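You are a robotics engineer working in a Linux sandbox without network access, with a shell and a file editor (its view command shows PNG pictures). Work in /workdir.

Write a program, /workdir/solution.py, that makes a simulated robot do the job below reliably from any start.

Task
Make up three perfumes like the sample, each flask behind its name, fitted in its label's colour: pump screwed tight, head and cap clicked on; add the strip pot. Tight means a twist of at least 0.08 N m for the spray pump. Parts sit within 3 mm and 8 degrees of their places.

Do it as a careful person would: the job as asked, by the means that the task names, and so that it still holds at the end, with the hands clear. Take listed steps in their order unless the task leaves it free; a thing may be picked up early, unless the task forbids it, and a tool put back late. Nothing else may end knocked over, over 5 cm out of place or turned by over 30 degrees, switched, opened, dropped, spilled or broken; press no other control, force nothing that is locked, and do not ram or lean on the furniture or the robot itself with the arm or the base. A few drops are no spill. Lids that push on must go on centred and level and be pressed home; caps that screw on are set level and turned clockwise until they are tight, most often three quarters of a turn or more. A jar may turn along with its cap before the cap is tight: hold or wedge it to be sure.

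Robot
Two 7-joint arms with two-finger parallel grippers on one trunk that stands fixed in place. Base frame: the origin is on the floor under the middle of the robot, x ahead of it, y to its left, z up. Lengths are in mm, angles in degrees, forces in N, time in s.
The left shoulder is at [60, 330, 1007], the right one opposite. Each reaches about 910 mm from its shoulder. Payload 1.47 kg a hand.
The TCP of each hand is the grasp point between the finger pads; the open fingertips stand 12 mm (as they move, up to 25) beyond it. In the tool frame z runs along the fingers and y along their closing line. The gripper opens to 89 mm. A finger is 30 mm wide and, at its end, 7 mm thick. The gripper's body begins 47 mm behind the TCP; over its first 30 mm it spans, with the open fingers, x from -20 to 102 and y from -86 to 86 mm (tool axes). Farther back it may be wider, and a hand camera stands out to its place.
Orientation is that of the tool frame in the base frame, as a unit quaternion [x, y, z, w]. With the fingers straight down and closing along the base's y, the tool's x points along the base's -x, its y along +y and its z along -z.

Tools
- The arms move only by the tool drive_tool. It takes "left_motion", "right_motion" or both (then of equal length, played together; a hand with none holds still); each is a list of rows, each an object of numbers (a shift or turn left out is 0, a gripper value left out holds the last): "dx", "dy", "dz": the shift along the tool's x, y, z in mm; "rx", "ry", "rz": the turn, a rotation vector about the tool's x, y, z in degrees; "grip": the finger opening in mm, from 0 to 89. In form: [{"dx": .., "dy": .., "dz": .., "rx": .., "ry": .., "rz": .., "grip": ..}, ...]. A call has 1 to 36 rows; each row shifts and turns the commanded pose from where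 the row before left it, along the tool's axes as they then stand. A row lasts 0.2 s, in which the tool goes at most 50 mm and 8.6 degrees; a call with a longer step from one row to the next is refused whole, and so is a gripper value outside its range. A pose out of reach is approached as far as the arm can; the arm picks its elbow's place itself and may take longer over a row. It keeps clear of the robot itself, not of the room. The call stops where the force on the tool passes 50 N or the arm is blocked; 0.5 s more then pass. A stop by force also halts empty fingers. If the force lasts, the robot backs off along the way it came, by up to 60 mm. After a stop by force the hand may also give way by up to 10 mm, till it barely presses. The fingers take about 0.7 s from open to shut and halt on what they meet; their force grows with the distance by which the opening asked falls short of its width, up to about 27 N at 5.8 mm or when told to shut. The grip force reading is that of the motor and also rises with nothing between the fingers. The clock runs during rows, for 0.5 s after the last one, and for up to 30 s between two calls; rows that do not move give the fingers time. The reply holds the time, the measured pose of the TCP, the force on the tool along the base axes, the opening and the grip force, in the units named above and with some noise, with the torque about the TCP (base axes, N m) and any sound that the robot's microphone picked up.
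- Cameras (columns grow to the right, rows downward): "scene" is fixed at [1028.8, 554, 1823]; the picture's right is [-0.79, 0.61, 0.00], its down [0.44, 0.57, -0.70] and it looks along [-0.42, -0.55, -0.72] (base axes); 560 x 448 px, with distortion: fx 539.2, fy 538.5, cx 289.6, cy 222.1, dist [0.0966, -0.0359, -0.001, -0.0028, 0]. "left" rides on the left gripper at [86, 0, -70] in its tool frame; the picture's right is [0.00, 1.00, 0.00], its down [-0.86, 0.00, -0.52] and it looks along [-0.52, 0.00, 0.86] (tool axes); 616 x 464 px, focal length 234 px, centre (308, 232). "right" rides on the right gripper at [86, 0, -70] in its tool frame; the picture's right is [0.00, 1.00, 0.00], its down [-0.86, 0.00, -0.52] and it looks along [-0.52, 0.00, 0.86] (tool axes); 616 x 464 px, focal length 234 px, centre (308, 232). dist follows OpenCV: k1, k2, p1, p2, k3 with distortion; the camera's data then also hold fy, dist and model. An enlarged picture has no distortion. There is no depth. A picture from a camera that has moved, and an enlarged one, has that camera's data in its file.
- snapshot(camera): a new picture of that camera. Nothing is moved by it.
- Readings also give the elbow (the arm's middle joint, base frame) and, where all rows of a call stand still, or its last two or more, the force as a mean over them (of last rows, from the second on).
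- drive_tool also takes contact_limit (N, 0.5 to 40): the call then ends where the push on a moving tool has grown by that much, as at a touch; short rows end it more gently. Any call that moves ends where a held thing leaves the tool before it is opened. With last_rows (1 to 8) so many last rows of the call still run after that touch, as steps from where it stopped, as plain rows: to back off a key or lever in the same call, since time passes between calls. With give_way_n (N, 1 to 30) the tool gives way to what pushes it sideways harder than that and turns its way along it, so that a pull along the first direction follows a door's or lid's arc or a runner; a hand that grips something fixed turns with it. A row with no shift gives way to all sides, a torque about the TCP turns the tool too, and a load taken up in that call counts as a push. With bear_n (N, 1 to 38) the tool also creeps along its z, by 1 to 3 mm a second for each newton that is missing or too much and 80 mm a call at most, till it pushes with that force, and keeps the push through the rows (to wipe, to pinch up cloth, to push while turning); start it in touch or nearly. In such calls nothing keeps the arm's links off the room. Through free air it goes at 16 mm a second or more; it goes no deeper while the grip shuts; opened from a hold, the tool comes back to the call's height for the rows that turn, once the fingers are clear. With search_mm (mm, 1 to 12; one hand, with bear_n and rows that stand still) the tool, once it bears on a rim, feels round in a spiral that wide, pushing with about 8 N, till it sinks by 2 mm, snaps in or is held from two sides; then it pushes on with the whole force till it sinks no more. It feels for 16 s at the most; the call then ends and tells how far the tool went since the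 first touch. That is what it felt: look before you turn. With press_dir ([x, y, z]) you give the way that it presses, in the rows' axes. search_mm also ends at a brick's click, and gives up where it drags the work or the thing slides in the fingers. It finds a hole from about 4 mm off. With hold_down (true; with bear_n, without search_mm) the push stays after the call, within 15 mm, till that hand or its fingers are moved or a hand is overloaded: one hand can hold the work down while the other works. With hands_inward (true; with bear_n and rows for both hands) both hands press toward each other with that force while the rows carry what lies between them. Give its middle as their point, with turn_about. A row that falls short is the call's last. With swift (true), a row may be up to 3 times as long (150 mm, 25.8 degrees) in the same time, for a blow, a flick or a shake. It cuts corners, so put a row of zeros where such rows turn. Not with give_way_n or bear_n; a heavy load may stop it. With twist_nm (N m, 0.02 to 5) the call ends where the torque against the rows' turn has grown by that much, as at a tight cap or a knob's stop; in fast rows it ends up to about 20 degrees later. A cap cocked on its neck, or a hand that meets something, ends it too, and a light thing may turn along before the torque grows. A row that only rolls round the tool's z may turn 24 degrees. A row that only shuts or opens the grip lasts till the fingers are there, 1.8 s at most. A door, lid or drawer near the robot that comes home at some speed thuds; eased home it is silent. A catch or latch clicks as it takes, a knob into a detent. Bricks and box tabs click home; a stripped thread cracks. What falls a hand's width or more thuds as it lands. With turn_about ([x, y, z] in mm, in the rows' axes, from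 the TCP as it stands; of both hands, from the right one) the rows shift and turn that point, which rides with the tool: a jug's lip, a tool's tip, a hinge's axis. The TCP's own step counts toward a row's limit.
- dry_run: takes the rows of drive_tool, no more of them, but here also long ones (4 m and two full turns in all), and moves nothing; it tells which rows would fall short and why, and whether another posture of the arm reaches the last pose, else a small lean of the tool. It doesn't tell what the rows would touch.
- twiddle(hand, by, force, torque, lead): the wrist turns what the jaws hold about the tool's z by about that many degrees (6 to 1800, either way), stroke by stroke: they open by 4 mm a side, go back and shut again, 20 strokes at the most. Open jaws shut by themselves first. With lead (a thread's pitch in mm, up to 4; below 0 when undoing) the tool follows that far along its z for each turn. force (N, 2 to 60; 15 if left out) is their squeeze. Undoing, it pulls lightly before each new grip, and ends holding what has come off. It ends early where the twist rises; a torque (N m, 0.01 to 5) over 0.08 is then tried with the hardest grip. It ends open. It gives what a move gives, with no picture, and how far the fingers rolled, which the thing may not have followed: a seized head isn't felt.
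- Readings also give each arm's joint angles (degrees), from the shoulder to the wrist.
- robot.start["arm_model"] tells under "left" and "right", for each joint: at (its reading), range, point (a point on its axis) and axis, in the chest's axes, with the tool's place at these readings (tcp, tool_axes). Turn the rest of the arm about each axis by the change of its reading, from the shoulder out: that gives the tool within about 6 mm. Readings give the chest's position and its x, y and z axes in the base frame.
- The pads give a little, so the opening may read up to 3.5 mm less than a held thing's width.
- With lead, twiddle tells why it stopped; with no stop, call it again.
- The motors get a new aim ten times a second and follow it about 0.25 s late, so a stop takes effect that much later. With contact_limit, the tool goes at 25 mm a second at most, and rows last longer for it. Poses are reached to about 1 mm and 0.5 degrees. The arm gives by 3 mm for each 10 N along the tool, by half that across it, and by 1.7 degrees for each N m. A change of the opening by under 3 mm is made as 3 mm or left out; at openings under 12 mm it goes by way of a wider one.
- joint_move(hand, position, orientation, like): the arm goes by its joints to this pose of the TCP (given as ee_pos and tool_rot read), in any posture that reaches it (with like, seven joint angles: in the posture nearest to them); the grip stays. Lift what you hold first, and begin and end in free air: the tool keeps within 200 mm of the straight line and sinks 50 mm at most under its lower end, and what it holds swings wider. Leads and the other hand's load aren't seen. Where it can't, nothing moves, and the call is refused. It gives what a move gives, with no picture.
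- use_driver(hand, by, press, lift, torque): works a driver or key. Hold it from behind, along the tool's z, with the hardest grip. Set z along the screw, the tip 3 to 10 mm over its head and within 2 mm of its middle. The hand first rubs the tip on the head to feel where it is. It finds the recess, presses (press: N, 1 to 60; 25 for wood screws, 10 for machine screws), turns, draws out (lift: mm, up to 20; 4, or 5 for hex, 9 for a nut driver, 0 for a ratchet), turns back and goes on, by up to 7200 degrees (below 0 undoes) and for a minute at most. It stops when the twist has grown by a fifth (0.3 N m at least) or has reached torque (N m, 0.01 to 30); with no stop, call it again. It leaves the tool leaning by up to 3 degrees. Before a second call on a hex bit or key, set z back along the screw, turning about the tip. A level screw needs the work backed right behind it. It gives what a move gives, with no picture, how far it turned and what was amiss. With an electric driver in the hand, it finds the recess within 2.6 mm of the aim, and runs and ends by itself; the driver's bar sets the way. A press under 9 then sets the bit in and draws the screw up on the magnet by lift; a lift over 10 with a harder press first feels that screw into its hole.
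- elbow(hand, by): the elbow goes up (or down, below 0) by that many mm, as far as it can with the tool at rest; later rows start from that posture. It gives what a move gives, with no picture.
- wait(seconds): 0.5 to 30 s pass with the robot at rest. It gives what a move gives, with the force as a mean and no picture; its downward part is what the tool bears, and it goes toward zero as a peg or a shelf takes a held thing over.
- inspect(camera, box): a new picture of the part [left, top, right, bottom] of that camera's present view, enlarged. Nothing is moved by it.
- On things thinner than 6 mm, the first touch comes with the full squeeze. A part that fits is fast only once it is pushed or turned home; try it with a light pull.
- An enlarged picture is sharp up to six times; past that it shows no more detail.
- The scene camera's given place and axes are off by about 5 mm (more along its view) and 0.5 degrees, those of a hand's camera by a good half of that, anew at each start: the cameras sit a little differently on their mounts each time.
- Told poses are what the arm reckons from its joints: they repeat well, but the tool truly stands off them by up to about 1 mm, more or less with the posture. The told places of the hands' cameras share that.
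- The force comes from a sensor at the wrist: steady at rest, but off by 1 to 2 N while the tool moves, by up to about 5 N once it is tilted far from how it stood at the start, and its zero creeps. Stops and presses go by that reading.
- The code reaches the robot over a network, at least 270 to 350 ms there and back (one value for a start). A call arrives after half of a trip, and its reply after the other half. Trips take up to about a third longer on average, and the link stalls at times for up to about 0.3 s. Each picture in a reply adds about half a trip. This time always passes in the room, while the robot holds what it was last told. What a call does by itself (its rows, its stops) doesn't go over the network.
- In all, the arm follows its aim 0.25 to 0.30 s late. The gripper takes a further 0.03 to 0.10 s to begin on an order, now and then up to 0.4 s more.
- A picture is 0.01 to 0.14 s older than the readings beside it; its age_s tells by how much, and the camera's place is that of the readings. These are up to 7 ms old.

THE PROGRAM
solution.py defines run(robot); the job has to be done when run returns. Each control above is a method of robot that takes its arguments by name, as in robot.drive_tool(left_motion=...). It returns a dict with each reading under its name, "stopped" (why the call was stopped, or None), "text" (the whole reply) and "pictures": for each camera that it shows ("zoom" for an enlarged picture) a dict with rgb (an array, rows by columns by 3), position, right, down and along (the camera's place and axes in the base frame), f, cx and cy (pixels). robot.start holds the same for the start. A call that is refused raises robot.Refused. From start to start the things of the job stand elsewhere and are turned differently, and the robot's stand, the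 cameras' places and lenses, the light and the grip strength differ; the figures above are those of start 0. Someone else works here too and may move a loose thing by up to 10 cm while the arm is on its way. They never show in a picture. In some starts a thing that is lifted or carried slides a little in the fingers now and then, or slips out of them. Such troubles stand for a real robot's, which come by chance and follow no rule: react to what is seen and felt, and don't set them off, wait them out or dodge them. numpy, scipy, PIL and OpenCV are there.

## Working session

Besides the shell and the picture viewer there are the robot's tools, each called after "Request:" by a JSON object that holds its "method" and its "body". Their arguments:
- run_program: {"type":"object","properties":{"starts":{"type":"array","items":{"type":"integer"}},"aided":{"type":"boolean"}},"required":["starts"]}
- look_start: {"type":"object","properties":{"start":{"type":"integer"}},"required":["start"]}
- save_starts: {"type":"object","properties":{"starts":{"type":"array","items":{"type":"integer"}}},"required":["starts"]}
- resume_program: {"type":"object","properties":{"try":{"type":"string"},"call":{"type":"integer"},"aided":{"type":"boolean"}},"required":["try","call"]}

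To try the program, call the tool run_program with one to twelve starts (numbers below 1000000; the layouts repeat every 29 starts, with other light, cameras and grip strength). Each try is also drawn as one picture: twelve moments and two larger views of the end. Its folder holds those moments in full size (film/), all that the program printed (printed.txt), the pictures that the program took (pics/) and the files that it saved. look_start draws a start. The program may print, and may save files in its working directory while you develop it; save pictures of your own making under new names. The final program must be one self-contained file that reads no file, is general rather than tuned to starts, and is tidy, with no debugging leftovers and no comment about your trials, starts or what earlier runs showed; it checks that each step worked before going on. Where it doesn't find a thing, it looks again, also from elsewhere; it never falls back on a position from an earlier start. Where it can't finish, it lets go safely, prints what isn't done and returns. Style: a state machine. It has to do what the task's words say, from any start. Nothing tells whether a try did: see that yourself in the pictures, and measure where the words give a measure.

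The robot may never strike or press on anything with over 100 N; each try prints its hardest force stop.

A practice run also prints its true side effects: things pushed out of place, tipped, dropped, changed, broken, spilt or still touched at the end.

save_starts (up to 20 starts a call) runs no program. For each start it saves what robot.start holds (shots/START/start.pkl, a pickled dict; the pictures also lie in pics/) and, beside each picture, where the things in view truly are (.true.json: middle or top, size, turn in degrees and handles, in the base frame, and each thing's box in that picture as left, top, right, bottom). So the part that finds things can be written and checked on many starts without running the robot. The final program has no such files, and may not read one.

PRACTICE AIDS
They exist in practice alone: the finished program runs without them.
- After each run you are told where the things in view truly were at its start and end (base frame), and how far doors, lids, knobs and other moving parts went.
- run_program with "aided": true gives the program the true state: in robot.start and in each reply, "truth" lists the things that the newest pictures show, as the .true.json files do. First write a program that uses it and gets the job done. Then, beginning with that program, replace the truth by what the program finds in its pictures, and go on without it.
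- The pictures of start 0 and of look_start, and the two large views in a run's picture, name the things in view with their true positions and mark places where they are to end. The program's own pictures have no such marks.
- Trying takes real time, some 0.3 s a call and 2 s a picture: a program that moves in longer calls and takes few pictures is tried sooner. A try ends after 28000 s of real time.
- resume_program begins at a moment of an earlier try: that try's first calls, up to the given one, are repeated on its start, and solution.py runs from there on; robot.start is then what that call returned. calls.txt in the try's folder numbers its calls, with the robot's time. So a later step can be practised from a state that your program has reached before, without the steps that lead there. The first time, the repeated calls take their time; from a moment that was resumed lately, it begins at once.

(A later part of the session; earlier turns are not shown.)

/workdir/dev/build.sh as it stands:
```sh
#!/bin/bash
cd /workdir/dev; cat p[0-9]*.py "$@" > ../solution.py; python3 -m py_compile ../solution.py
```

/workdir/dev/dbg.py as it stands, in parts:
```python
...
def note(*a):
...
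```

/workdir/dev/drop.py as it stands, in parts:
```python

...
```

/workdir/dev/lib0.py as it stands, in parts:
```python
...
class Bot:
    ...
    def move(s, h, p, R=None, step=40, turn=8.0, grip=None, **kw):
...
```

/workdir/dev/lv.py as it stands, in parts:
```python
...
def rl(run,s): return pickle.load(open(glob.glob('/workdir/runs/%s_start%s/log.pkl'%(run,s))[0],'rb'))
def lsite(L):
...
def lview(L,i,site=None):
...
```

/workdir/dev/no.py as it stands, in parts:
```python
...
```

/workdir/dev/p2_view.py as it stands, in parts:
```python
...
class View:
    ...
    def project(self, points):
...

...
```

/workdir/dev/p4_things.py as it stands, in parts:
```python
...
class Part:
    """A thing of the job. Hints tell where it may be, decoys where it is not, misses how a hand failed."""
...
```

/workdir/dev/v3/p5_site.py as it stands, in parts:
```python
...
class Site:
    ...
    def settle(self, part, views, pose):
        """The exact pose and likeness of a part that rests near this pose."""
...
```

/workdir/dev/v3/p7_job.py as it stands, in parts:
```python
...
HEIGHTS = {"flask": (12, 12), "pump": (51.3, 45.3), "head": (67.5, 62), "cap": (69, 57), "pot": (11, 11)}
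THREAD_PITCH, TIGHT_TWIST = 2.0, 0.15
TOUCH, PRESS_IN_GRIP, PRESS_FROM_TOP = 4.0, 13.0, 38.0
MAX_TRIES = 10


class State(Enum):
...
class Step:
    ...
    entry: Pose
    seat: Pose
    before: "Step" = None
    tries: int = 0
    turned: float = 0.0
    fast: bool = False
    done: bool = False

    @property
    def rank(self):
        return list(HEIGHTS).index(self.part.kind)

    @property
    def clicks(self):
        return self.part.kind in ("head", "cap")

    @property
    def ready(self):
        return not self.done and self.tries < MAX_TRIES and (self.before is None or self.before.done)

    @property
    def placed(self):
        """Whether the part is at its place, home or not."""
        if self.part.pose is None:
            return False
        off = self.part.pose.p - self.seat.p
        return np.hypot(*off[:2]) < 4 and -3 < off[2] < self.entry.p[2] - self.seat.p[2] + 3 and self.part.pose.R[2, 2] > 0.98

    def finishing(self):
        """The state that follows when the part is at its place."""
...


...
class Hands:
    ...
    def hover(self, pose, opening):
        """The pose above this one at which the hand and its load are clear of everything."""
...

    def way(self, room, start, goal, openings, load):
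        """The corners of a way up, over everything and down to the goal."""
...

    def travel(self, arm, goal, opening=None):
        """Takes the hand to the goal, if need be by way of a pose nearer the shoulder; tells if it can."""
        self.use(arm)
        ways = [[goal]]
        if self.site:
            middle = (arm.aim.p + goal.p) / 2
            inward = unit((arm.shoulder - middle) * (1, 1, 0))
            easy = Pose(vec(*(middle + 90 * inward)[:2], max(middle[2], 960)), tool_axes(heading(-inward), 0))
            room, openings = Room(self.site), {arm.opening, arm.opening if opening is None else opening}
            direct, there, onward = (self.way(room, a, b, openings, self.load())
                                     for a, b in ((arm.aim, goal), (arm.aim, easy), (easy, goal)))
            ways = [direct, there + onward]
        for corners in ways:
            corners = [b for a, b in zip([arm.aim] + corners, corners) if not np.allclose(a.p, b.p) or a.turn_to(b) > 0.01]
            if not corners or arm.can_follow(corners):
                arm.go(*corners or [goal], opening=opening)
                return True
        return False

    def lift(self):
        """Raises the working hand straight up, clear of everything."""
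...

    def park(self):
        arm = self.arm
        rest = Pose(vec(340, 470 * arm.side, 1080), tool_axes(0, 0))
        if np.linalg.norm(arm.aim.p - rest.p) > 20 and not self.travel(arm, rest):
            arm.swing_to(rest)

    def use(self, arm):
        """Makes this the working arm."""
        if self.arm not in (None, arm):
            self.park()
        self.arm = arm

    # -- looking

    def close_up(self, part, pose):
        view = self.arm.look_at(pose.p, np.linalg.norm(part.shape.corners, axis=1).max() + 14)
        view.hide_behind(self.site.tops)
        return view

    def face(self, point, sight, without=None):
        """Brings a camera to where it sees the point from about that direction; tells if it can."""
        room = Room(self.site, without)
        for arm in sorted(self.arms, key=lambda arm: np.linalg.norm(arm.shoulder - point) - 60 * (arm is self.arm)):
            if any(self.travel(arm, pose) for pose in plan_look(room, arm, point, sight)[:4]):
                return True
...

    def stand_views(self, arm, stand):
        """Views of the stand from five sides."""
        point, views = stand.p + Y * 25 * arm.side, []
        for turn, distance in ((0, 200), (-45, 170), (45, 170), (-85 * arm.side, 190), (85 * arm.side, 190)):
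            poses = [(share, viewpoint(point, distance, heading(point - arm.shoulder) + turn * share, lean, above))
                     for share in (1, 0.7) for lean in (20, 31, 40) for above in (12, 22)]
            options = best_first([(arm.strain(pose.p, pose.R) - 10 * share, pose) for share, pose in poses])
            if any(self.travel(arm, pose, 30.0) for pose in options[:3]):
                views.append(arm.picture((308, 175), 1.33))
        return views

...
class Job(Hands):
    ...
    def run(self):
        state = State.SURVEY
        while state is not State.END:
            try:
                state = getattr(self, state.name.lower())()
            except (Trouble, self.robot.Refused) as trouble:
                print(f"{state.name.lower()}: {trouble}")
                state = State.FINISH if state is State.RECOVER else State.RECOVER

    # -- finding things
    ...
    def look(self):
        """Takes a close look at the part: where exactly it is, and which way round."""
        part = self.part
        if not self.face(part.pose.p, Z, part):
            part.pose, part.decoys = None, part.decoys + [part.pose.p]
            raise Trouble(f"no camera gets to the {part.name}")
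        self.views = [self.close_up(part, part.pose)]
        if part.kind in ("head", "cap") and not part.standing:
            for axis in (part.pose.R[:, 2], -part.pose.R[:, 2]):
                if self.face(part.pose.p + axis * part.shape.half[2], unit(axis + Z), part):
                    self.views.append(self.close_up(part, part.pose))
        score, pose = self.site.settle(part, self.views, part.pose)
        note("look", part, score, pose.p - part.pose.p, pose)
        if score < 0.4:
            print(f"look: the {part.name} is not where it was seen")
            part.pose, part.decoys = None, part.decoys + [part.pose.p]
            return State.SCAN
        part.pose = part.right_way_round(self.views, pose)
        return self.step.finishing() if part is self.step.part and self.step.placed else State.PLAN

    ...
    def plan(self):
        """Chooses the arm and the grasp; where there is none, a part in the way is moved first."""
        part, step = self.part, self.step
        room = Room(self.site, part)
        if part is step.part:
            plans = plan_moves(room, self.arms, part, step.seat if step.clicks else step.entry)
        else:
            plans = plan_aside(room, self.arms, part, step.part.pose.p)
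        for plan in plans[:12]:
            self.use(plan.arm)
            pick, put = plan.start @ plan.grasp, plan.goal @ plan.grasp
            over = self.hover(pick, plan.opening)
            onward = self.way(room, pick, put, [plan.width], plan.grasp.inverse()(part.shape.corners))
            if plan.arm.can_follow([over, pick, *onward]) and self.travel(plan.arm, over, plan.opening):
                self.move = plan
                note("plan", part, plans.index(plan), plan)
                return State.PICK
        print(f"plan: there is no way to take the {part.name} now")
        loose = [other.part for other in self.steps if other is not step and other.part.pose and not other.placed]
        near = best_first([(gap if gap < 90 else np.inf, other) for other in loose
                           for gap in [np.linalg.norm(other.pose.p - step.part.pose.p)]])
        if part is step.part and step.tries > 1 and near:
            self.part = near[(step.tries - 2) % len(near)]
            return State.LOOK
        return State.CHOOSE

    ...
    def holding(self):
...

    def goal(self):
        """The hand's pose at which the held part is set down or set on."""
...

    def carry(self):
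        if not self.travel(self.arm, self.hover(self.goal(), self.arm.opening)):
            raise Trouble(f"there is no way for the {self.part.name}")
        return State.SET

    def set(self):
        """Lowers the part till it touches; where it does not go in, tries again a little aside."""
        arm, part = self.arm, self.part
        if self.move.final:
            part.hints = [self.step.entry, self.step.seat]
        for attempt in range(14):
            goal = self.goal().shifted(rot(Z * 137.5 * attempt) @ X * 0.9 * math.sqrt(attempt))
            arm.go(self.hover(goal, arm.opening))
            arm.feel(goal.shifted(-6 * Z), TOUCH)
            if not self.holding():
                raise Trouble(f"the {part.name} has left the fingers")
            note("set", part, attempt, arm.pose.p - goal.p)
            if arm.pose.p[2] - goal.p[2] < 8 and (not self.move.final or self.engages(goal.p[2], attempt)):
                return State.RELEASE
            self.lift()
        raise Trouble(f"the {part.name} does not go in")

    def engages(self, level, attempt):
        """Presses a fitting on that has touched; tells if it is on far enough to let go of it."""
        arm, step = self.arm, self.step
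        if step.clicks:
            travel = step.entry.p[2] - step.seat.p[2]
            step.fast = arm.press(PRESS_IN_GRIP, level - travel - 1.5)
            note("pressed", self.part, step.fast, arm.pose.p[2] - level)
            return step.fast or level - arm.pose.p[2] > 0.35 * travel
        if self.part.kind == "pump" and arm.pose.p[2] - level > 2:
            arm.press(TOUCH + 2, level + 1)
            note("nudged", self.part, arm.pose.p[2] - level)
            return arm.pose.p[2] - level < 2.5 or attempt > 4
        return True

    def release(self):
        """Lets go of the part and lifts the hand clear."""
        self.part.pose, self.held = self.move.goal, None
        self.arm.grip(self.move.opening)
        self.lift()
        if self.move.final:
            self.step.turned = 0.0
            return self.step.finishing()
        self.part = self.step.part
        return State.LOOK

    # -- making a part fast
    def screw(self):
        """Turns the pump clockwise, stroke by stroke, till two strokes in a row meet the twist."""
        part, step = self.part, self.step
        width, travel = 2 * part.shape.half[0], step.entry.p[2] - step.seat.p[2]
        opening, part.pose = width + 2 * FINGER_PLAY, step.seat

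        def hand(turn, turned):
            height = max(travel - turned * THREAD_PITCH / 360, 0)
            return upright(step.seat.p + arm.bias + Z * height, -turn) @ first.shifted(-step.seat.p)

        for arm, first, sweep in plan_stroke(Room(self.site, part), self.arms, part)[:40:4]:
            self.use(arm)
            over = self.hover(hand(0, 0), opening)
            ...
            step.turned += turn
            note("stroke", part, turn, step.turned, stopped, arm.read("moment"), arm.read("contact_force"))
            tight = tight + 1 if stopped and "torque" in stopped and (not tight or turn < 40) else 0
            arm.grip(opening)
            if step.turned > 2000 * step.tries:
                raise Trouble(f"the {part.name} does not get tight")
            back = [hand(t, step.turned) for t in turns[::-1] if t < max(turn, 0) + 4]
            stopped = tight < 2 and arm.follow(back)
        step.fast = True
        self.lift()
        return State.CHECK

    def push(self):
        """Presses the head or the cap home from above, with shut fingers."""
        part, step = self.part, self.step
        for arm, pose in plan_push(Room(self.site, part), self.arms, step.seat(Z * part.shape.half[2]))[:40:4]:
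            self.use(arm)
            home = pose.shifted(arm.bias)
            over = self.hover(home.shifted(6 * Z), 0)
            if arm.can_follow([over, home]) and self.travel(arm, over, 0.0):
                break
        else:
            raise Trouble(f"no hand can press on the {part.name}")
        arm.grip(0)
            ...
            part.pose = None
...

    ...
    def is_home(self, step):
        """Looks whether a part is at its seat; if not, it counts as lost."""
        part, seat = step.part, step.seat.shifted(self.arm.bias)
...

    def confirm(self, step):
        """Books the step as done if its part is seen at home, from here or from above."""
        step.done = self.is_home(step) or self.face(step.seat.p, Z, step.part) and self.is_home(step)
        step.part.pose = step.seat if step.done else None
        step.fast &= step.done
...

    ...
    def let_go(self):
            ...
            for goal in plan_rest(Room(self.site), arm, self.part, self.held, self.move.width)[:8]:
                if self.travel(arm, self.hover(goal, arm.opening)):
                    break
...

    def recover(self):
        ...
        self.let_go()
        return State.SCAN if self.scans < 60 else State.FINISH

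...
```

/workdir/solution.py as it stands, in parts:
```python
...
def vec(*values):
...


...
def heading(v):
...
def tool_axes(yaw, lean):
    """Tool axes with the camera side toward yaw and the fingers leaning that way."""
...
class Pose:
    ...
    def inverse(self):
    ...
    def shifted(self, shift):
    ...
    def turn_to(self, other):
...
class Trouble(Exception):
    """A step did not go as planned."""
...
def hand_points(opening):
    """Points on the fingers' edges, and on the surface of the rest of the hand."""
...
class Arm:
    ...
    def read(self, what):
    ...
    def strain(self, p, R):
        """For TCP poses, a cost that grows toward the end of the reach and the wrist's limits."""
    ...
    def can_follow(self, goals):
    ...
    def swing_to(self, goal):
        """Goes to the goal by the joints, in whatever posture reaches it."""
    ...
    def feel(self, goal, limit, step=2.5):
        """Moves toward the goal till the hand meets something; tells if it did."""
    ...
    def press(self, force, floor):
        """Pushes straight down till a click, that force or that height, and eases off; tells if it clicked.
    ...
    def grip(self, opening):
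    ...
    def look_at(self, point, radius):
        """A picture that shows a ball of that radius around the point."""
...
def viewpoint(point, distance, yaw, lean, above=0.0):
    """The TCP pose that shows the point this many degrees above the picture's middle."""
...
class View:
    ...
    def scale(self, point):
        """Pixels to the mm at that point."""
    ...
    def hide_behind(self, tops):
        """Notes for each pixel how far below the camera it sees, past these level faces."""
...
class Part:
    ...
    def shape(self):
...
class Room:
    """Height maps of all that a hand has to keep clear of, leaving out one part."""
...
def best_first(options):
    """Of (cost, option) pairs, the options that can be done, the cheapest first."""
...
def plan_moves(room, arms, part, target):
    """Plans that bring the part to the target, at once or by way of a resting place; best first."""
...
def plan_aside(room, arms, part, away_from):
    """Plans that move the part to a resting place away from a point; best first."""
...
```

```bash
cd /workdir/dev; python - <<'E'
def sub(a,b,f='p7_job.py'):
    s=open(f).read(); assert s.count(a)==1,(f,a,s.count(a)); open(f,'w').write(s.replace(a,b))
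sub('''THREAD_PITCH, TIGHT_TWIST = 2.0, 0.15
TOUCH, PRESS_IN_GRIP, PRESS_FROM_TOP = 4.0, 13.0, 38.0
MAX_TRIES = 10
''','''THREAD_PITCH, TIGHT_TWIST = 2.0, 0.15
TOUCH, PRESS_IN_GRIP, PRESS_FROM_TOP = 4.0, 13.0, 38.0
OVER_ALL = 868.0
MAX_TRIES, MAX_SCANS = 12, 60
''')
sub('''    @property
    def ready(self):
        return not self.done and self.tries < MAX_TRIES and (self.before is None or self.before.done)
''','''    @property
    def below(self):
        """The steps that this one builds on, from the flask up."""
        return self.before.below + [self.before] if self.before else []

    @property
    def ready(self):
        return not self.done and self.tries < MAX_TRIES and all(step.done for step in self.below)
''')
sub('''        off = self.part.pose.p - self.seat.p
        return np.hypot(*off[:2]) < 4 and -3 < off[2] < self.entry.p[2] - self.seat.p[2] + 3 and self.part.pose.R[2, 2] > 0.98
''','''        off = self.part.pose.p - self.seat.p
        return np.hypot(*off[:2]) < 4 and -3 < off[2] < self.travel + 3 and self.part.pose.R[2, 2] > 0.98
''')
sub('''    @property
    def clicks(self):''','''    @property
    def travel(self):
        return self.entry.p[2] - self.seat.p[2]

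    @property
    def clicks(self):''')
sub('''    def travel(self, arm, goal, opening=None):
        """Takes the hand to the goal, if need be by way of a pose nearer the shoulder; tells if it can."""
        self.use(arm)
        ways = [[goal]]
''','''    def reach(self, goal, opening=None):
        """Takes the hand to the goal, if need be by way of a pose nearer the shoulder; tells if it can."""
        arm, ways = self.arm, [[goal]]
''')
sub('''            corners = [b for a, b in zip([arm.aim] + corners, corners) if not np.allclose(a.p, b.p) or a.turn_to(b) > 0.01]
''','''            corners = [b for a, b in zip([arm.aim] + corners, corners)
                       if not np.allclose(a.p, b.p) or a.turn_to(b) > 0.01]
''')
sub('''    def park(self):
        arm = self.arm
        rest = Pose(vec(340, 470 * arm.side, 1080), tool_axes(0, 0))
        if np.linalg.norm(arm.aim.p - rest.p) > 20 and not self.travel(arm, rest):
            arm.swing_to(rest)

    def use(self, arm):
        """Makes this the working arm."""
        if self.arm not in (None, arm):
            self.park()
        self.arm = arm
''','''    def park(self):
        rest = Pose(vec(340, 470 * self.arm.side, 1080), tool_axes(0, 0))
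        if not (np.linalg.norm(self.arm.aim.p - rest.p) < 20 or self.reach(rest) or self.arm.swing_to(rest)):
            raise Trouble(f"the {self.arm.name} hand does not get out of the way")

    def use(self, arm):
        """Makes this the working arm, in a posture that leaves its joints room."""
        if self.arm not in (None, arm):
            self.park()
        self.arm = arm
        if arm.wound and self.held is None:
            self.park()
            arm.swing_to(Pose(vec(620, 280 * arm.side, 1010), tool_axes(0, 0)))

    def travel(self, arm, goal, opening=None):
        self.use(arm)
        return self.reach(goal, opening)

    def approach(self, arm, poses, opening):
        """Brings the hand above the first of these poses, if it can then go through them all."""
        self.use(arm)
        over = self.hover(poses[0], opening)
        return arm.can_follow([over, *poses]) and self.reach(over, opening)
''')
sub('''        view = self.arm.look_at(pose.p, np.linalg.norm(part.shape.corners, axis=1).max() + 14)
        view.hide_behind(self.site.tops)
        return view
''','''        """A picture of the part at that pose, without what other parts hide of it."""
        view = self.arm.look_at(pose.p, np.linalg.norm(part.shape.corners, axis=1).max() + 14)
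        nearer = [other for other in self.site.parts
                  if other is not part and other.pose and view.scale(other.pose.p) > view.scale(pose.p)]
        view.hide_behind(self.site.tops, [corners for other in nearer for corners in other.bodies])
        return view
''')
sub('''        for turn, distance in ((0, 200), (-45, 170), (45, 170), (-85 * arm.side, 190), (85 * arm.side, 190)):
            poses = [(share, viewpoint(point, distance, heading(point - arm.shoulder) + turn * share, lean, above))
                     for share in (1, 0.7) for lean in (20, 31, 40) for above in (12, 22)]
            options = best_first([(arm.strain(pose.p, pose.R) - 10 * share, pose) for share, pose in poses])
            if any(self.travel(arm, pose, 30.0) for pose in options[:3]):
''','''        for turn in (0, -45, 45, -85 * arm.side, 85 * arm.side):
            options = []
            for share, lean, above in itertools.product((1, 0.7), (20, 31, 40), (12, 22)):
                yaw = heading(point - arm.shoulder) + turn * share
                poses = (viewpoint(point, distance, yaw, lean, above) for distance in range(190, 300, 5))
                pose = next(pose for pose in poses if pose(hand_points(30)[0])[:, 2].min() > OVER_ALL)
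                options.append((arm.strain(pose.p, pose.R) - 10 * share + pose.p[2] / 100, pose))
            if any(self.travel(arm, pose, 30.0) for pose in best_first(options)[:3]):
''')
sub('''        state = State.SURVEY
        while state is not State.END:
            try:
                state = getattr(self, state.name.lower())()
            except (Trouble, self.robot.Refused) as trouble:
                print(f"{state.name.lower()}: {trouble}")
                state = State.FINISH if state is State.RECOVER else State.RECOVER
''','''        state, stuck = State.SURVEY, 0
        while state is not State.END:
            try:
                state, stuck = getattr(self, state.name.lower())(), 0
            except (Trouble, self.robot.Refused) as trouble:
                print(f"{state.name.lower()}: {trouble}")
                stuck += 1
                state = State.RECOVER if stuck < 4 else State.FINISH
''')
sub('''        if score < 0.4:
''','''        if score < (0.55 if self.step.tries < 5 else 0.4):
''')
sub('''        """Chooses the arm and the grasp; where there is none, a part in the way is moved first."""
        part, step = self.part, self.step
        room = Room(self.site, part)
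        if part is step.part:
            plans = plan_moves(room, self.arms, part, step.seat if step.clicks else step.entry)
        else:
            plans = plan_aside(room, self.arms, part, step.part.pose.p)
        for plan in plans[:12]:
            self.use(plan.arm)
            pick, put = plan.start @ plan.grasp, plan.goal @ plan.grasp
            over = self.hover(pick, plan.opening)
            onward = self.way(room, pick, put, [plan.width], plan.grasp.inverse()(part.shape.corners))
            if plan.arm.can_follow([over, pick, *onward]) and self.travel(plan.arm, over, plan.opening):
                self.move = plan
''','''        """Chooses the arm and the grasp; where there is none, this part or one in its way is moved aside."""
        part, step = self.part, self.step
        room, plans = Room(self.site, part), []
        if part is step.part:
            plans += plan_moves(room, self.arms, part, step.seat if step.clicks else step.entry)[:12]
        if part is not step.part or step.tries > 2:
            plans += plan_aside(room, self.arms, part, step.part.pose.p)[:8]
        for plan in plans:
            self.use(plan.arm)
            pick, put = plan.start @ plan.grasp, plan.goal @ plan.grasp
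            onward = self.way(room, pick, put, [plan.width], plan.grasp.inverse()(part.shape.corners))
            if self.approach(plan.arm, [pick, *onward], plan.opening):
                self.move = plan
                part.misses += [pick.R, put.R]
''')
sub('''        if not self.travel(self.arm, self.hover(self.goal(), self.arm.opening)):''','''        if not self.reach(self.hover(self.goal(), self.arm.opening)):''')
sub('''            arm.feel(goal.shifted(-6 * Z), TOUCH)
            if not self.holding():
                raise Trouble(f"the {part.name} has left the fingers")
            note("set", part, attempt, arm.pose.p - goal.p)
            if arm.pose.p[2] - goal.p[2] < 8 and (not self.move.final or self.engages(goal.p[2], attempt)):
                return State.RELEASE
            self.lift()
        raise Trouble(f"the {part.name} does not go in")
''','''            touched = arm.feel(goal.shifted(-20 * Z), TOUCH)
            if not self.holding():
                raise Trouble(f"the {part.name} has left the fingers")
            note("set", part, attempt, arm.pose.p - goal.p)
            if not touched:
                break
            if arm.pose.p[2] - goal.p[2] < 8 and (not self.move.final or self.engages(goal.p[2], attempt)):
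                return State.RELEASE
            self.lift()
        for flask in self.step.below[:1]:
            flask.done = False
        raise Trouble(f"the {part.name} does not go to its place")
''')
sub('''            travel = step.entry.p[2] - step.seat.p[2]
            step.fast = arm.press(PRESS_IN_GRIP, level - travel - 1.5)
''','''            step.fast = arm.press(PRESS_IN_GRIP, level - step.travel - 1.5)
''')
sub("0.35 * travel","0.35 * step.travel")
sub('''        self.part.pose, self.held = self.move.goal, None
        self.arm.grip(self.move.opening)
        self.lift()
        if self.move.final:
            self.step.turned = 0.0
            return self.step.finishing()
        self.part = self.step.part
        return State.LOOK
''','''        self.part.pose, self.part.misses, self.held = self.move.goal, [], None
        self.step.turned = 0.0
        self.arm.grip(self.move.opening)
        self.lift()
        return self.step.finishing() if self.move.final else State.CHOOSE
''')
sub('''        width, travel = 2 * part.shape.half[0], step.entry.p[2] - step.seat.p[2]
''','''        width = 2 * part.shape.half[0]
''')
sub("height = max(travel - turned","height = max(step.travel - turned")
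sub('''            self.use(arm)
            over = self.hover(hand(0, 0), opening)
            if arm.can_follow([over, hand(0, 0), hand(sweep / 2, 1e4), hand(sweep, 1e4)]) and self.travel(arm, over, opening):
                break
''','''            if self.approach(arm, [hand(0, 0), hand(sweep / 2, math.inf), hand(sweep, math.inf)], opening):
                break
''')
sub('''        step.fast = True
        self.lift()
        return State.CHECK
''','''        step.fast = step.turned * THREAD_PITCH / 360 > step.travel / 2
        self.lift()
        if not step.fast:
            raise Trouble(f"the {part.name} jams before it is down")
        return State.CHECK
''')
sub('''            self.use(arm)
            home = pose.shifted(arm.bias)
            over = self.hover(home.shifted(6 * Z), 0)
            if arm.can_follow([over, home]) and self.travel(arm, over, 0.0):
                break
''','''            home = pose.shifted(arm.bias)
            if self.approach(arm, [home.shifted(6 * Z), home], 0.0):
                break
''')
sub('''        """Books the step as done if its part is seen at home, from here or from above."""
        step.done = self.is_home(step) or self.face(step.seat.p, Z, step.part) and self.is_home(step)
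''','''        """Books the step as done if its part is at home: a pump or a head as felt, the others as seen."""
        step.done = (step.part.kind in ("pump", "head") or self.is_home(step)
                     or self.face(step.seat.p, Z, step.part) and self.is_home(step))
''')
sub('''        """Looks whether a part is at its seat; if not, it counts as lost."""''','''        """Looks whether a part is at its seat."""''')
sub("if self.travel(arm, self.hover(goal, arm.opening)):","if self.reach(self.hover(goal, arm.opening)):")
sub("return State.SCAN if self.scans < 60 else State.FINISH","return State.SCAN if self.scans < MAX_SCANS else State.FINISH")
E
grep -n "def hover" -A4 p7_job.py; sed -i 's/    def travel(self):\n/XX/' p7_job.py; ./build.sh dbg.py; python -c "import ast;ast.parse(open('/workdir/solution.py').read())"; awk 'length>120{print FILENAME":"FNR": "length}' p[0-9]*.py
```

```text
122:    def hover(self, pose, opening):
123-        """The pose above this one at which the hand and its load are clear of everything."""
124-        return raised(pose, Room(self.site).level([pose], opening, self.load()))
125-
126-    def way(self, room, start, goal, openings, load):
p3_stand.py:155: 125
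p5_site.py:26: 124
p5_site.py:64: 123
p5_site.py:114: 154
p6_plan.py:31: 127
p6_plan.py:142: 121
p6_plan.py:155: 130
p6_plan.py:197: 130
p6_plan.py:212: 125
p6_plan.py:226: 126
p7_job.py:304: 140
```

```bash
cd /workdir/dev; cat > t11.py <<'E'
from lv import *
for s in (20,16,13,4,9,10,23,27):
    L=rl('018',s); site=lsite(L)
    parts=[Part(k,p,n,q and Pose(*q[1:])) for k,p,n,q in L['site']['parts']]; site.parts=parts
    o=[]
    for i,e in enumerate(L['log']):
        if e['tag'].startswith('inspect') or e['tag'].startswith('check') and i in(86,80,81):
            v=lview(L,i,site)
            for f in parts[:3]:
                px=v.project(f.pose.p)
                if abs(px-[308,232]).max()>150: continue
                near=[q for q in parts if q is not f and q.pose and v.scale(q.pose.p)>v.scale(f.pose.p)]
                v.hide_behind(site.tops,[c for q in near for c in q.bodies])
                sc,p=site.settle(f,[v],f.pose); o.append('%d:%s %.2f %.1f'%(i,f.name[:2],sc,np.linalg.norm(p.p-f.pose.p)))
    print(s,'; '.join(o))
E
python t11.py
```

```text
20 86:ye 0.89 2.0; 157:bl 0.38 3.3
16 80:ye 0.84 2.1; 81:ye 0.84 1.6; 86:ye 0.55 1.7; 87:bl 0.39 1.5; 88:pi 0.34 5.2
13 75:ye 0.65 2.8; 76:bl 0.23 4.5; 77:pi 0.30 6.6; 78:pi 0.36 6.0
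4 76:ye 0.68 2.0; 77:bl 0.37 1.1; 78:pi 0.31 5.3
9 73:ye 0.69 6.8; 74:bl 0.55 1.0; 75:pi 0.32 5.5
10 98:ye 0.70 5.6; 99:bl 0.39 2.4; 100:pi 0.49 0.9
23 81:ye 0.86 0.9; 86:ye 0.65 5.8; 87:bl 0.49 0.7; 88:pi 0.47 0.7
27 76:ye 0.68 3.2; 77:bl 0.35 1.1; 78:pi 0.30 0.7
```

```bash
cd /workdir/dev; ./build.sh dbg.py drop.py
```

```text
(no output)
```

Request:
{"method": "run_program", "body": {"starts": [0,14,15,17,18,21,24,25,26,28,20,1], "aided": true}}

```text
start 0: the simulator could not run this start; take another

start 14: the simulator could not run this start; take another

start 15: the program ran to its end; ended at 1411 s after 702 calls; force stops 0; side effects: none; picture: runs/019_start15/film.png
truly, at the start (base frame, mm): iris flask middle [607.0, 130.0, 799.0], turned 7.0 degrees; cedar flask middle [674.0, 126.0, 799.0], turned 118.0 degrees; rose flask middle [546.0, 140.0, 799.0], turned -82.0 degrees; strip pot middle [510.0, -334.0, 809.0], turned 0.0 degrees; spray pump middle [683.0, -240.0, 805.0], turned -90.0 degrees; spray head middle [523.0, -291.0, 774.0], turned 131.0 degrees; flask cap middle [686.0, 218.0, 786.0], turned -90.0 degrees; spray pump middle [547.0, -240.0, 805.0], turned -90.0 degrees; spray head middle [587.0, -305.0, 774.0], turned -90.0 degrees; flask cap middle [611.0, 201.0, 782.0], turned 97.0 degrees; spray pump middle [615.0, -240.0, 805.0], turned -90.0 degrees; spray head middle [637.0, -305.0, 774.0], turned -90.0 degrees; flask cap middle [530.0, 220.0, 782.0], turned -165.0 degrees; perfume stand middle [592.0, -50.0, 779.0], turned -90.0 degrees; craft board middle [615.0, -50.0, 787.0], turned -90.0 degrees; sample spray middle [702.0, -18.0, 818.0], turned -90.0 degrees
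truly, at the end (base frame, mm): iris flask middle [604.0, 42.0, 807.0], turned -88.0 degrees; cedar flask middle [605.0, -24.0, 807.0], turned 90.0 degrees; rose flask middle [605.0, -90.0, 807.0], turned -90.0 degrees; strip pot middle [604.0, -152.0, 817.0], turned 161.0 degrees; spray pump middle [604.0, 42.0, 819.0], turned 35.0 degrees; spray head middle [516.0, -266.0, 774.0], turned 103.0 degrees; flask cap middle [686.0, 218.0, 786.0], turned -90.0 degrees; spray pump middle [605.0, -24.0, 819.0], turned -145.0 degrees; flask cap middle [605.0, -24.0, 847.0], turned -153.0 degrees; spray pump middle [605.0, -90.0, 819.0], turned 179.0 degrees; flask cap middle [605.0, -90.0, 847.0], turned -71.0 degrees
truly, parts that move: palette lid turns from 0 (shut) to 115 (open) degrees: -0 at the start, -0 to -0 on the way, -0 at the end; right bench drawer slides from 0 (shut) to 280 (open) mm: 0 at the start, 0 to 0 on the way, 0 at the end; left bench drawer slides from 0 (shut) to 280 (open) mm: 0 at the start, 0 to 0 on the way, 0 at the end
INJECTED drop gold pump 13 20 [628. -46. 928.]
[137] carry: the right hand was stopped: injected
INJECTED drop gold head 6 25 [ 503. -232.  911.]
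[399] carry: the right hand was stopped: injected
plan: there is no way to take the gold head now
plan: there is no way to take the gold head now
plan: there is no way to take the gold head now
plan: there is no way to take the gold head now
plan: there is no way to take the gold head now
plan: there is no way to take the gold head now
plan: there is no way to take the gold head now
plan: there is no way to take the gold head now
plan: there is no way to take the gold head now
plan: there is no way to take the gold head now
plan: there is no way to take the gold head now
INJECTED drop black cap 1 20 [617. 220. 886.]
[545] carry: the left hand was stopped: injected
not done: gold head, gold cap
calls 702 t 1410.9 cpu 186

start 17: the simulator could not run this start; take another

start 18: the program ran to its end; ended at 3496 s after 1850 calls; force stops 0; side effects: none; picture: runs/019_start18/film.png
truly, at the start (base frame, mm): iris flask middle [615.0, 90.0, 799.0], turned -75.0 degrees; cedar flask middle [691.0, 79.0, 799.0], turned 12.0 degrees; rose flask middle [553.0, 75.0, 799.0], turned -78.0 degrees; strip pot middle [720.0, -404.0, 809.0], turned -164.0 degrees; spray pump middle [684.0, -290.0, 805.0], turned -90.0 degrees; spray head middle [538.0, -355.0, 774.0], turned -90.0 degrees; flask cap middle [686.0, 168.0, 786.0], turned -90.0 degrees; spray pump middle [548.0, -290.0, 805.0], turned -90.0 degrees; spray head middle [588.0, -355.0, 774.0], turned -90.0 degrees; flask cap middle [616.0, 168.0, 786.0], turned -90.0 degrees; spray pump middle [616.0, -290.0, 805.0], turned -90.0 degrees; flask cap middle [546.0, 168.0, 786.0], turned -90.0 degrees; nail polish cap middle [760.0, 311.0, 799.0], turned -88.0 degrees; nail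 polish cap middle [762.0, 357.0, 799.0], turned -102.0 degrees; nail polish bottle middle [760.0, 311.0, 782.0], turned -88.0 degrees; tool pot middle [795.0, 260.0, 810.0], turned -90.0 degrees
truly, at the end (base frame, mm): iris flask middle [606.0, -8.0, 807.0], turned -90.0 degrees; cedar flask middle [606.0, -74.0, 807.0], turned 92.0 degrees; rose flask middle [606.0, -140.0, 807.0], turned -90.0 degrees; strip pot middle [662.0, -512.0, 802.0], turned 21.0 degrees; flask cap middle [606.0, -8.0, 847.0], turned -124.0 degrees; spray pump middle [606.0, -74.0, 819.0], turned -103.0 degrees; spray head middle [615.0, -209.0, 783.0], turned 0.0 degrees; flask cap middle [616.0, 168.0, 786.0], turned -90.0 degrees; flask cap middle [606.0, -140.0, 847.0], turned -91.0 degrees
truly, parts that move: palette lid turns from 0 (shut) to 115 (open) degrees: -0 at the start, -0 to -0 on the way, -0 at the end; middle bench drawer slides from 0 (shut) to 280 (open) mm: 0 at the start, 0 to 0 on the way, 0 at the end; right bench drawer slides from 0 (shut) to 280 (open) mm: 0 at the start, 0 to 0 on the way, 0 at the end; face brush head turns from 0 (shut) to 360 (open) degrees: 0 at the start, 0 to 0 on the way, 0 at the end; left bench drawer slides from 0 (shut) to 280 (open) mm: 0 at the start, 0 to 0 on the way, 0 at the end
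INJECTED drop yellow glass flask 2 6 [611.  56. 847.]
[76] carry: the left hand was stopped: injected
INJECTED drop black head 9 13 [ 600. -136.  895.]
[386] carry: the right hand was stopped: injected
look: the black head is not where it was seen
look: the black head is not where it was seen
look: the black head is not where it was seen
look: the black head is not where it was seen
plan: there is no way to take the black head now
look: the black head is not where it was seen
look: the black head is not where it was seen
look: the black head is not where it was seen
look: the black head is not where it was seen
look: the black head is not where it was seen
INJECTED drop strip pot 15 17 [ 599. -204.  861.]
[893] carry: the right hand was stopped: injected
[996] set: the strip pot does not go to its place
[1084] set: the strip pot does not go to its place
[1175] set: the strip pot does not go to its place
[1264] set: the strip pot does not go to its place
[1356] set: the strip pot does not go to its place
[1446] set: the strip pot does not go to its place
[1537] set: the strip pot does not go to its place
[1625] set: the strip pot does not go to its place
[1714] set: the strip pot does not go to its place
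[1806] set: the strip pot does not go to its place
not done: black head, black cap, strip pot
calls 1850 t 3496.1 cpu 284

start 21: the simulator could not run this start; take another

start 24: the simulator could not run this start; take another

start 25: the simulator could not run this start; take another

start 26: the simulator could not run this start; take another

start 28: the simulator could not run this start; take another

start 20: the simulator could not run this start; take another

start 1: the simulator could not run this start; take another
```

```bash
cd /workdir; ls -d runs/019*; for d in runs/019*; do echo $d $(ls $d | tr '\n' ' '); done; df -h /workdir /tmp | cat; free -m; du -sh runs
```

```text
runs/019_start0
runs/019_start1
runs/019_start14
runs/019_start15
runs/019_start17
runs/019_start18
runs/019_start20
runs/019_start21
runs/019_start24
runs/019_start25
runs/019_start26
runs/019_start28
runs/019_start0 pics printed.txt solution.py
runs/019_start1 pics printed.txt solution.py
runs/019_start14 pics printed.txt solution.py
runs/019_start15 calls.txt film film.png log.pkl pics printed.txt solution.py
runs/019_start17 pics printed.txt solution.py
runs/019_start18 calls.txt film film.png log.pkl pics printed.txt solution.py
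runs/019_start20 pics printed.txt solution.py
runs/019_start21 pics printed.txt solution.py
runs/019_start24 pics printed.txt solution.py
runs/019_start25 pics printed.txt solution.py
runs/019_start26 pics printed.txt solution.py
runs/019_start28 pics printed.txt solution.py
Filesystem      Size  Used Avail Use% Mounted on
/dev/vda        252G  3.7G   78G   5% /
/dev/vda        252G  3.7G   78G   5% /
               total        used        free      shared  buff/cache   available
Mem:            3984         306        3750          13         103        3678
Swap:              0           0           0
2.2G	runs
```

```bash
cd /workdir/dev; python no.py 019 15 swing REFUSED TROUBLE "gold head" "gold pump" "black cap" | grep -v "offers\|stroke" | cut -c1-150 | head -60; python no.py 019 18 swing REFUSED "black head" "strip pot" "yellow glass" | grep -v "offers\|stroke\|scan" | cut -c1-150 | head -75
```

```text
== _start15
124/31 look gold pump 0.94 [0.9 0.4 0.0] 
127/31 swing right [5.6 17.2 -0.5 88.0 0.0 75.0 5.1] [0.7 0.5 -0.6]
130/31 plan gold pump 0 r3.5 0/-26>0/70 w21
131/32 there gold pump 0.98 [-0.10 -0.08 0.02] 1.00 
133/33 there gold pump 0.97 [-0.19 -0.11 -0.01] 1.00 
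134/33 grip gold pump 21.20 21.40
137/33 TROUBLE CARRY the right hand was stopped: injected
166/41 scan [('gold pump', ([668.0, -31.0, 779.0], np.False_)), ('gold head', ([52
300/48 look gold pump 0.99 [-1.5 -0.5 0.0] 
306/48 plan gold pump 0 l13.3 12/42>0/80 w17 REST
307/49 there gold pump 0.00 [5.4 -4.1 -0.0] 0.00 
309/50 there gold pump 0.00 [-4.5 -4.5 0.0] 0.00 
310/50 grip gold pump 16.80 17.30
314/50 set gold pump 0 [-0.05 -0.23 0.50]
319/51 look gold pump 0.97 [-1.0 -0.8 -0.0] 
325/51 plan gold pump 0 r6.7 9/100>80/-102 w21
326/52 there gold pump 0.95 [-0.39 -0.30 -0.02] 1.00 
328/53 there gold pump 0.95 [0.04 -0.41 0.00] 1.00 
329/53 grip gold pump 21.20 21.40
333/53 set gold pump 0 [-0.3 0.6 3.3]
336/53 nudged gold pump 0.10
388/54 look gold head 1.00 [-1.5 0.1 -0.0] 
388/54 ends gold head 0.01 0.30
391/54 plan gold head 0 r2.9 0/87>0/70 w13
392/55 there gold head 0.96 [-0.01 -0.01 -0.00] 0.88 
394/56 there gold head 0.60 [0.16 -0.22 -0.01] 0.37 
395/56 grip gold head 13.60 13.80
399/56 TROUBLE CARRY the right hand was stopped: injected
404/56 swing right [4.9 16.8 0.2 88.3 0.1 74.7 5.1] [0.1 0.1 0.9]
430/64 scan [('gold head', ([516.0, -265.0, 774.0], np.True_)), ('gold cap', ([686
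479/71 look gold head 1.00 [-0.27 -0.17 -0.00] 
479/71 ends gold head 0.02 0.30
498/75 look gold head 1.00 [0.08 -0.01 -0.00] 
498/75 ends gold head 0.02 0.30
501/76 look gold head 1.00 [0.03 -0.01 -0.00] 
501/76 ends gold head 0.02 0.30
504/77 look gold head 1.00 [0.00 0.01 -0.00] 
504/77 ends gold head 0.02 0.30
507/78 look gold head 1.00 [-0.01 -0.01 -0.00] 
507/78 ends gold head 0.02 0.30
510/79 look gold head 1.00 [0.01 -0.00 -0.00] 
510/79 ends gold head 0.02 0.30
513/80 look gold head 1.00 [-0.01 0.00 -0.00] 
513/80 ends gold head 0.02 0.30
516/81 look gold head 1.00 [0.01 -0.00 -0.00] 
516/81 ends gold head 0.02 0.30
519/82 look gold head 1.00 [0.00 0.00 -0.00] 
519/82 ends gold head 0.02 0.30
521/83 look gold head 1.00 [0.00 -0.00 -0.00] 
521/83 ends gold head 0.02 0.30
523/84 look gold head 1.00 [-0.00 0.00 -0.00] 
523/84 ends gold head 0.02 0.30
535/87 look black cap 0.67 [1.0 -0.1 0.4] 
535/87 ends black cap 0.07 0.61
538/87 plan black cap 0 l5.7 49/-106>39/-101 w28
539/88 there black cap 0.67 [-0.50 0.45 -0.04] 1.00 
541/89 there black cap 0.84 [-0.11 0.17 -0.07] 1.00 
542/89 grip black cap 28.40 28.80
545/89 TROUBLE CARRY the left hand was stopped: injected
== _start18
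66/19 look yellow glass flask 0.95 [-0.21 -0.27 0.04] 
69/19 plan yellow glass flask 0 l0.0 0/38>0/31 w38
70/20 there yellow glass flask 0.92 [0.11 -0.02 0.00] 1.00 
72/21 there yellow glass flask 0.95 [0.05 0.41 0.08] 0.82 
73/21 grip yellow glass flask 38.00 38.00
151/38 look yellow glass flask 0.96 [-0.4 1.2 0.0] 
157/38 plan yellow glass flask 0 l0.3 0/-54>0/-58 w26
158/39 there yellow glass flask 0.95 [0.7 -1.0 0.1] 1.00 
160/40 there yellow glass flask 0.94 [0.59 -0.49 0.03] 0.79 
161/40 grip yellow glass flask 26.00 26.00
165/40 set yellow glass flask 0 [-0.1 1.1 -0.1]
168/41 check yellow glass flask 0.93 [-0.1 0.6 -0.3]
376/54 look black head 0.99 [0.14 -0.24 -0.01] 
376/54 ends black head 0.02 0.30
379/54 plan black head 0 r2.6 0/-58>0/-25 w13
380/55 there black head 0.99 [-0.14 0.48 -0.01] 1.00 
382/56 there black head 0.98 [-0.30 0.11 -0.01] 1.00 
383/56 grip black head 13.60 13.80
445/70 look black head 0.43 [0.6 3.4 -0.0] 
448/70 swing right [5.3 16.9 -0.3 88.4 0.0 74.8 5.1] [-0.2 -0.7 -0.1]
503/87 look black head 0.40 [-0.24 0.35 -0.00] 
541/98 look black head 0.01 [2.6 2.1 0.0] 
544/98 swing right [6.2 16.7 -1.3 88.8 0.2 74.4 5.0] [-0.6 -0.7 -0.6]
581/109 look black head 0.39 [0.6 1.8 -0.0] 
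601/114 swing left [4.7 16.7 0.3 88.7 0.0 74.5 4.9] [-0.2 1.1 -0.2]
618/118 swing right [4.7 17.0 0.4 88.2 0.0 74.8 5.0] [0.50 0.30 -0.20]
624/120 look black head 0.43 [-2.0 1.0 0.1] 
624/120 ends black head 0.66 0.73
633/123 look black head 0.38 [-0.02 -0.22 0.01] 
636/123 swing right [4.6 17.0 0.6 88.3 -0.2 74.8 5.4] [0.20 0.30 0.00]
672/134 look black head 0.04 [-4.4 -3.7 -0.0] 
709/145 look black head 0.23 [-5.4 1.6 -0.0] 
739/154 look black head 0.00 [0.8 -0.4 -0.0] 
770/163 look black head 0.03 [-0.49 0.58 0.00] 
883/180 look strip pot 0.89 [0.06 0.11 0.05] 
886/180 plan strip pot 0 r1.8 9/-20>9/18 w30
887/181 there strip pot 0.89 [0.30 -0.44 0.04] 1.00 
889/182 there strip pot 0.92 [-0.13 -0.12 0.03] 0.95 
890/182 grip strip pot 30.00 30.00
926/191 look strip pot 0.74 [0.19 0.50 0.06] 
929/191 swing right [4.6 16.9 0.3 88.3 0.0 74.9 5.0] [-0.2 -1.4 0.2]
932/191 plan strip pot 0 r10.0 19/-53>19/-117 w30 REST
933/192 there strip pot 0.84 [-0.00 -0.07 0.06] 0.90 
935/193 there strip pot 0.81 [-0.17 -0.20 0.05] 0.86 
936/193 grip strip pot 29.60 30.00
940/193 set strip pot 0 [1.8 0.5 0.3]
945/194 look strip pot 0.83 [3.0 0.3 0.1] 
948/194 plan strip pot 0 r5.5 39/39>50/111 w30
949/195 there strip pot 0.80 [-2.3 -0.8 -0.0] 1.00 
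951/196 there strip pot 0.79 [-1.1 -0.8 0.1] 1.00 
952/196 grip strip pot 29.60 30.00
956/196 set strip pot 0 [-0.5 -0.1 14.1]
959/196 set strip pot 1 [1.0 -0.2 13.6]
962/196 set strip pot 2 [-1.0 0.5 14.2]
965/196 set strip pot 3 [0.2 -0.0 13.7]
968/196 set strip pot 4 [-0.2 -0.4 14.4]
971/196 set strip pot 5 [0.1 0.3 13.8]
974/196 set strip pot 6 [0.1 -0.2 14.4]
977/196 set strip pot 7 [0.1 0.4 14.3]
980/196 set strip pot 8 [0.0 -0.2 13.7]
983/196 set strip pot 9 [0.3 0.1 14.4]
986/196 set strip pot 10 [-0.7 0.7 13.6]
989/196 set strip pot 11 [0.0 -0.1 14.4]
992/196 set strip pot 12 [0.4 -0.4 14.3]
995/196 set strip pot 13 [-0.6 0.9 13.8]
996/196 TROUBLE SET the strip pot does not go to its place
1031/205 look strip pot 0.99 [0.22 0.31 0.09] 
1036/205 plan strip pot 0 r3.7 49/-87>39/-85 w30
1037/206 there strip pot 0.99 [-0.7 1.3 0.1] 1.00 
1039/207 there strip pot 0.95 [-0.17 0.52 0.01] 1.00 
1040/207 grip strip pot 30.00 30.00
1044/207 set strip pot 0 [0.2 0.0 13.3]
1047/207 set strip pot 1 [-0.7 -0.1 14.0]
1050/207 set strip pot 2 [0.7 0.4 13.2]
```

```bash
cd /workdir; for s in 0 1 14 17 20 21 24 25 26 28; do echo "-- $s: $(ls runs/019_start$s/pics | wc -l) pics; $(tail -c 300 runs/019_start$s/printed.txt | tr '\n' '|')"; ls -l --time-style=full-iso runs/019_start$s/printed.txt | cut -c30-70; done; ls -l --time-style=full-iso runs/019_start1[58]/printed.txt
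```

```text
-- 0: 44 pics; 
27-01-03 00:31:32.984423189 +0000 runs/01
-- 1: 44 pics; 
27-01-03 00:32:33.307978804 +0000 runs/01
-- 14: 44 pics; 
27-01-03 00:31:33.487012499 +0000 runs/01
-- 17: 44 pics; 
27-01-03 00:31:55.627289780 +0000 runs/01
-- 20: 44 pics; 
27-01-03 00:32:29.175110480 +0000 runs/01
-- 21: 44 pics; 
27-01-03 00:32:35.179463732 +0000 runs/01
-- 24: 44 pics; 
27-01-03 00:31:33.731787528 +0000 runs/01
-- 25: 44 pics; 
27-01-03 00:32:28.663483761 +0000 runs/01
-- 26: 44 pics; 
27-01-03 00:31:32.522809797 +0000 runs/01
-- 28: 44 pics; 
27-01-03 00:32:04.162150511 +0000 runs/01
-rw-r--r-- 1 agent agent  876 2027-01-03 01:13:08.371878705 +0000 runs/019_start15/printed.txt
-rw-r--r-- 1 agent agent 1345 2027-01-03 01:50:07.911959827 +0000 runs/019_start18/printed.txt
```

```bash
cd /workdir/dev; python lv.py 4 0.6 019:15:71,72,73 019:18:70,118,119,120 019:18:191,194,195,205,207
```

```text
(no output)
```

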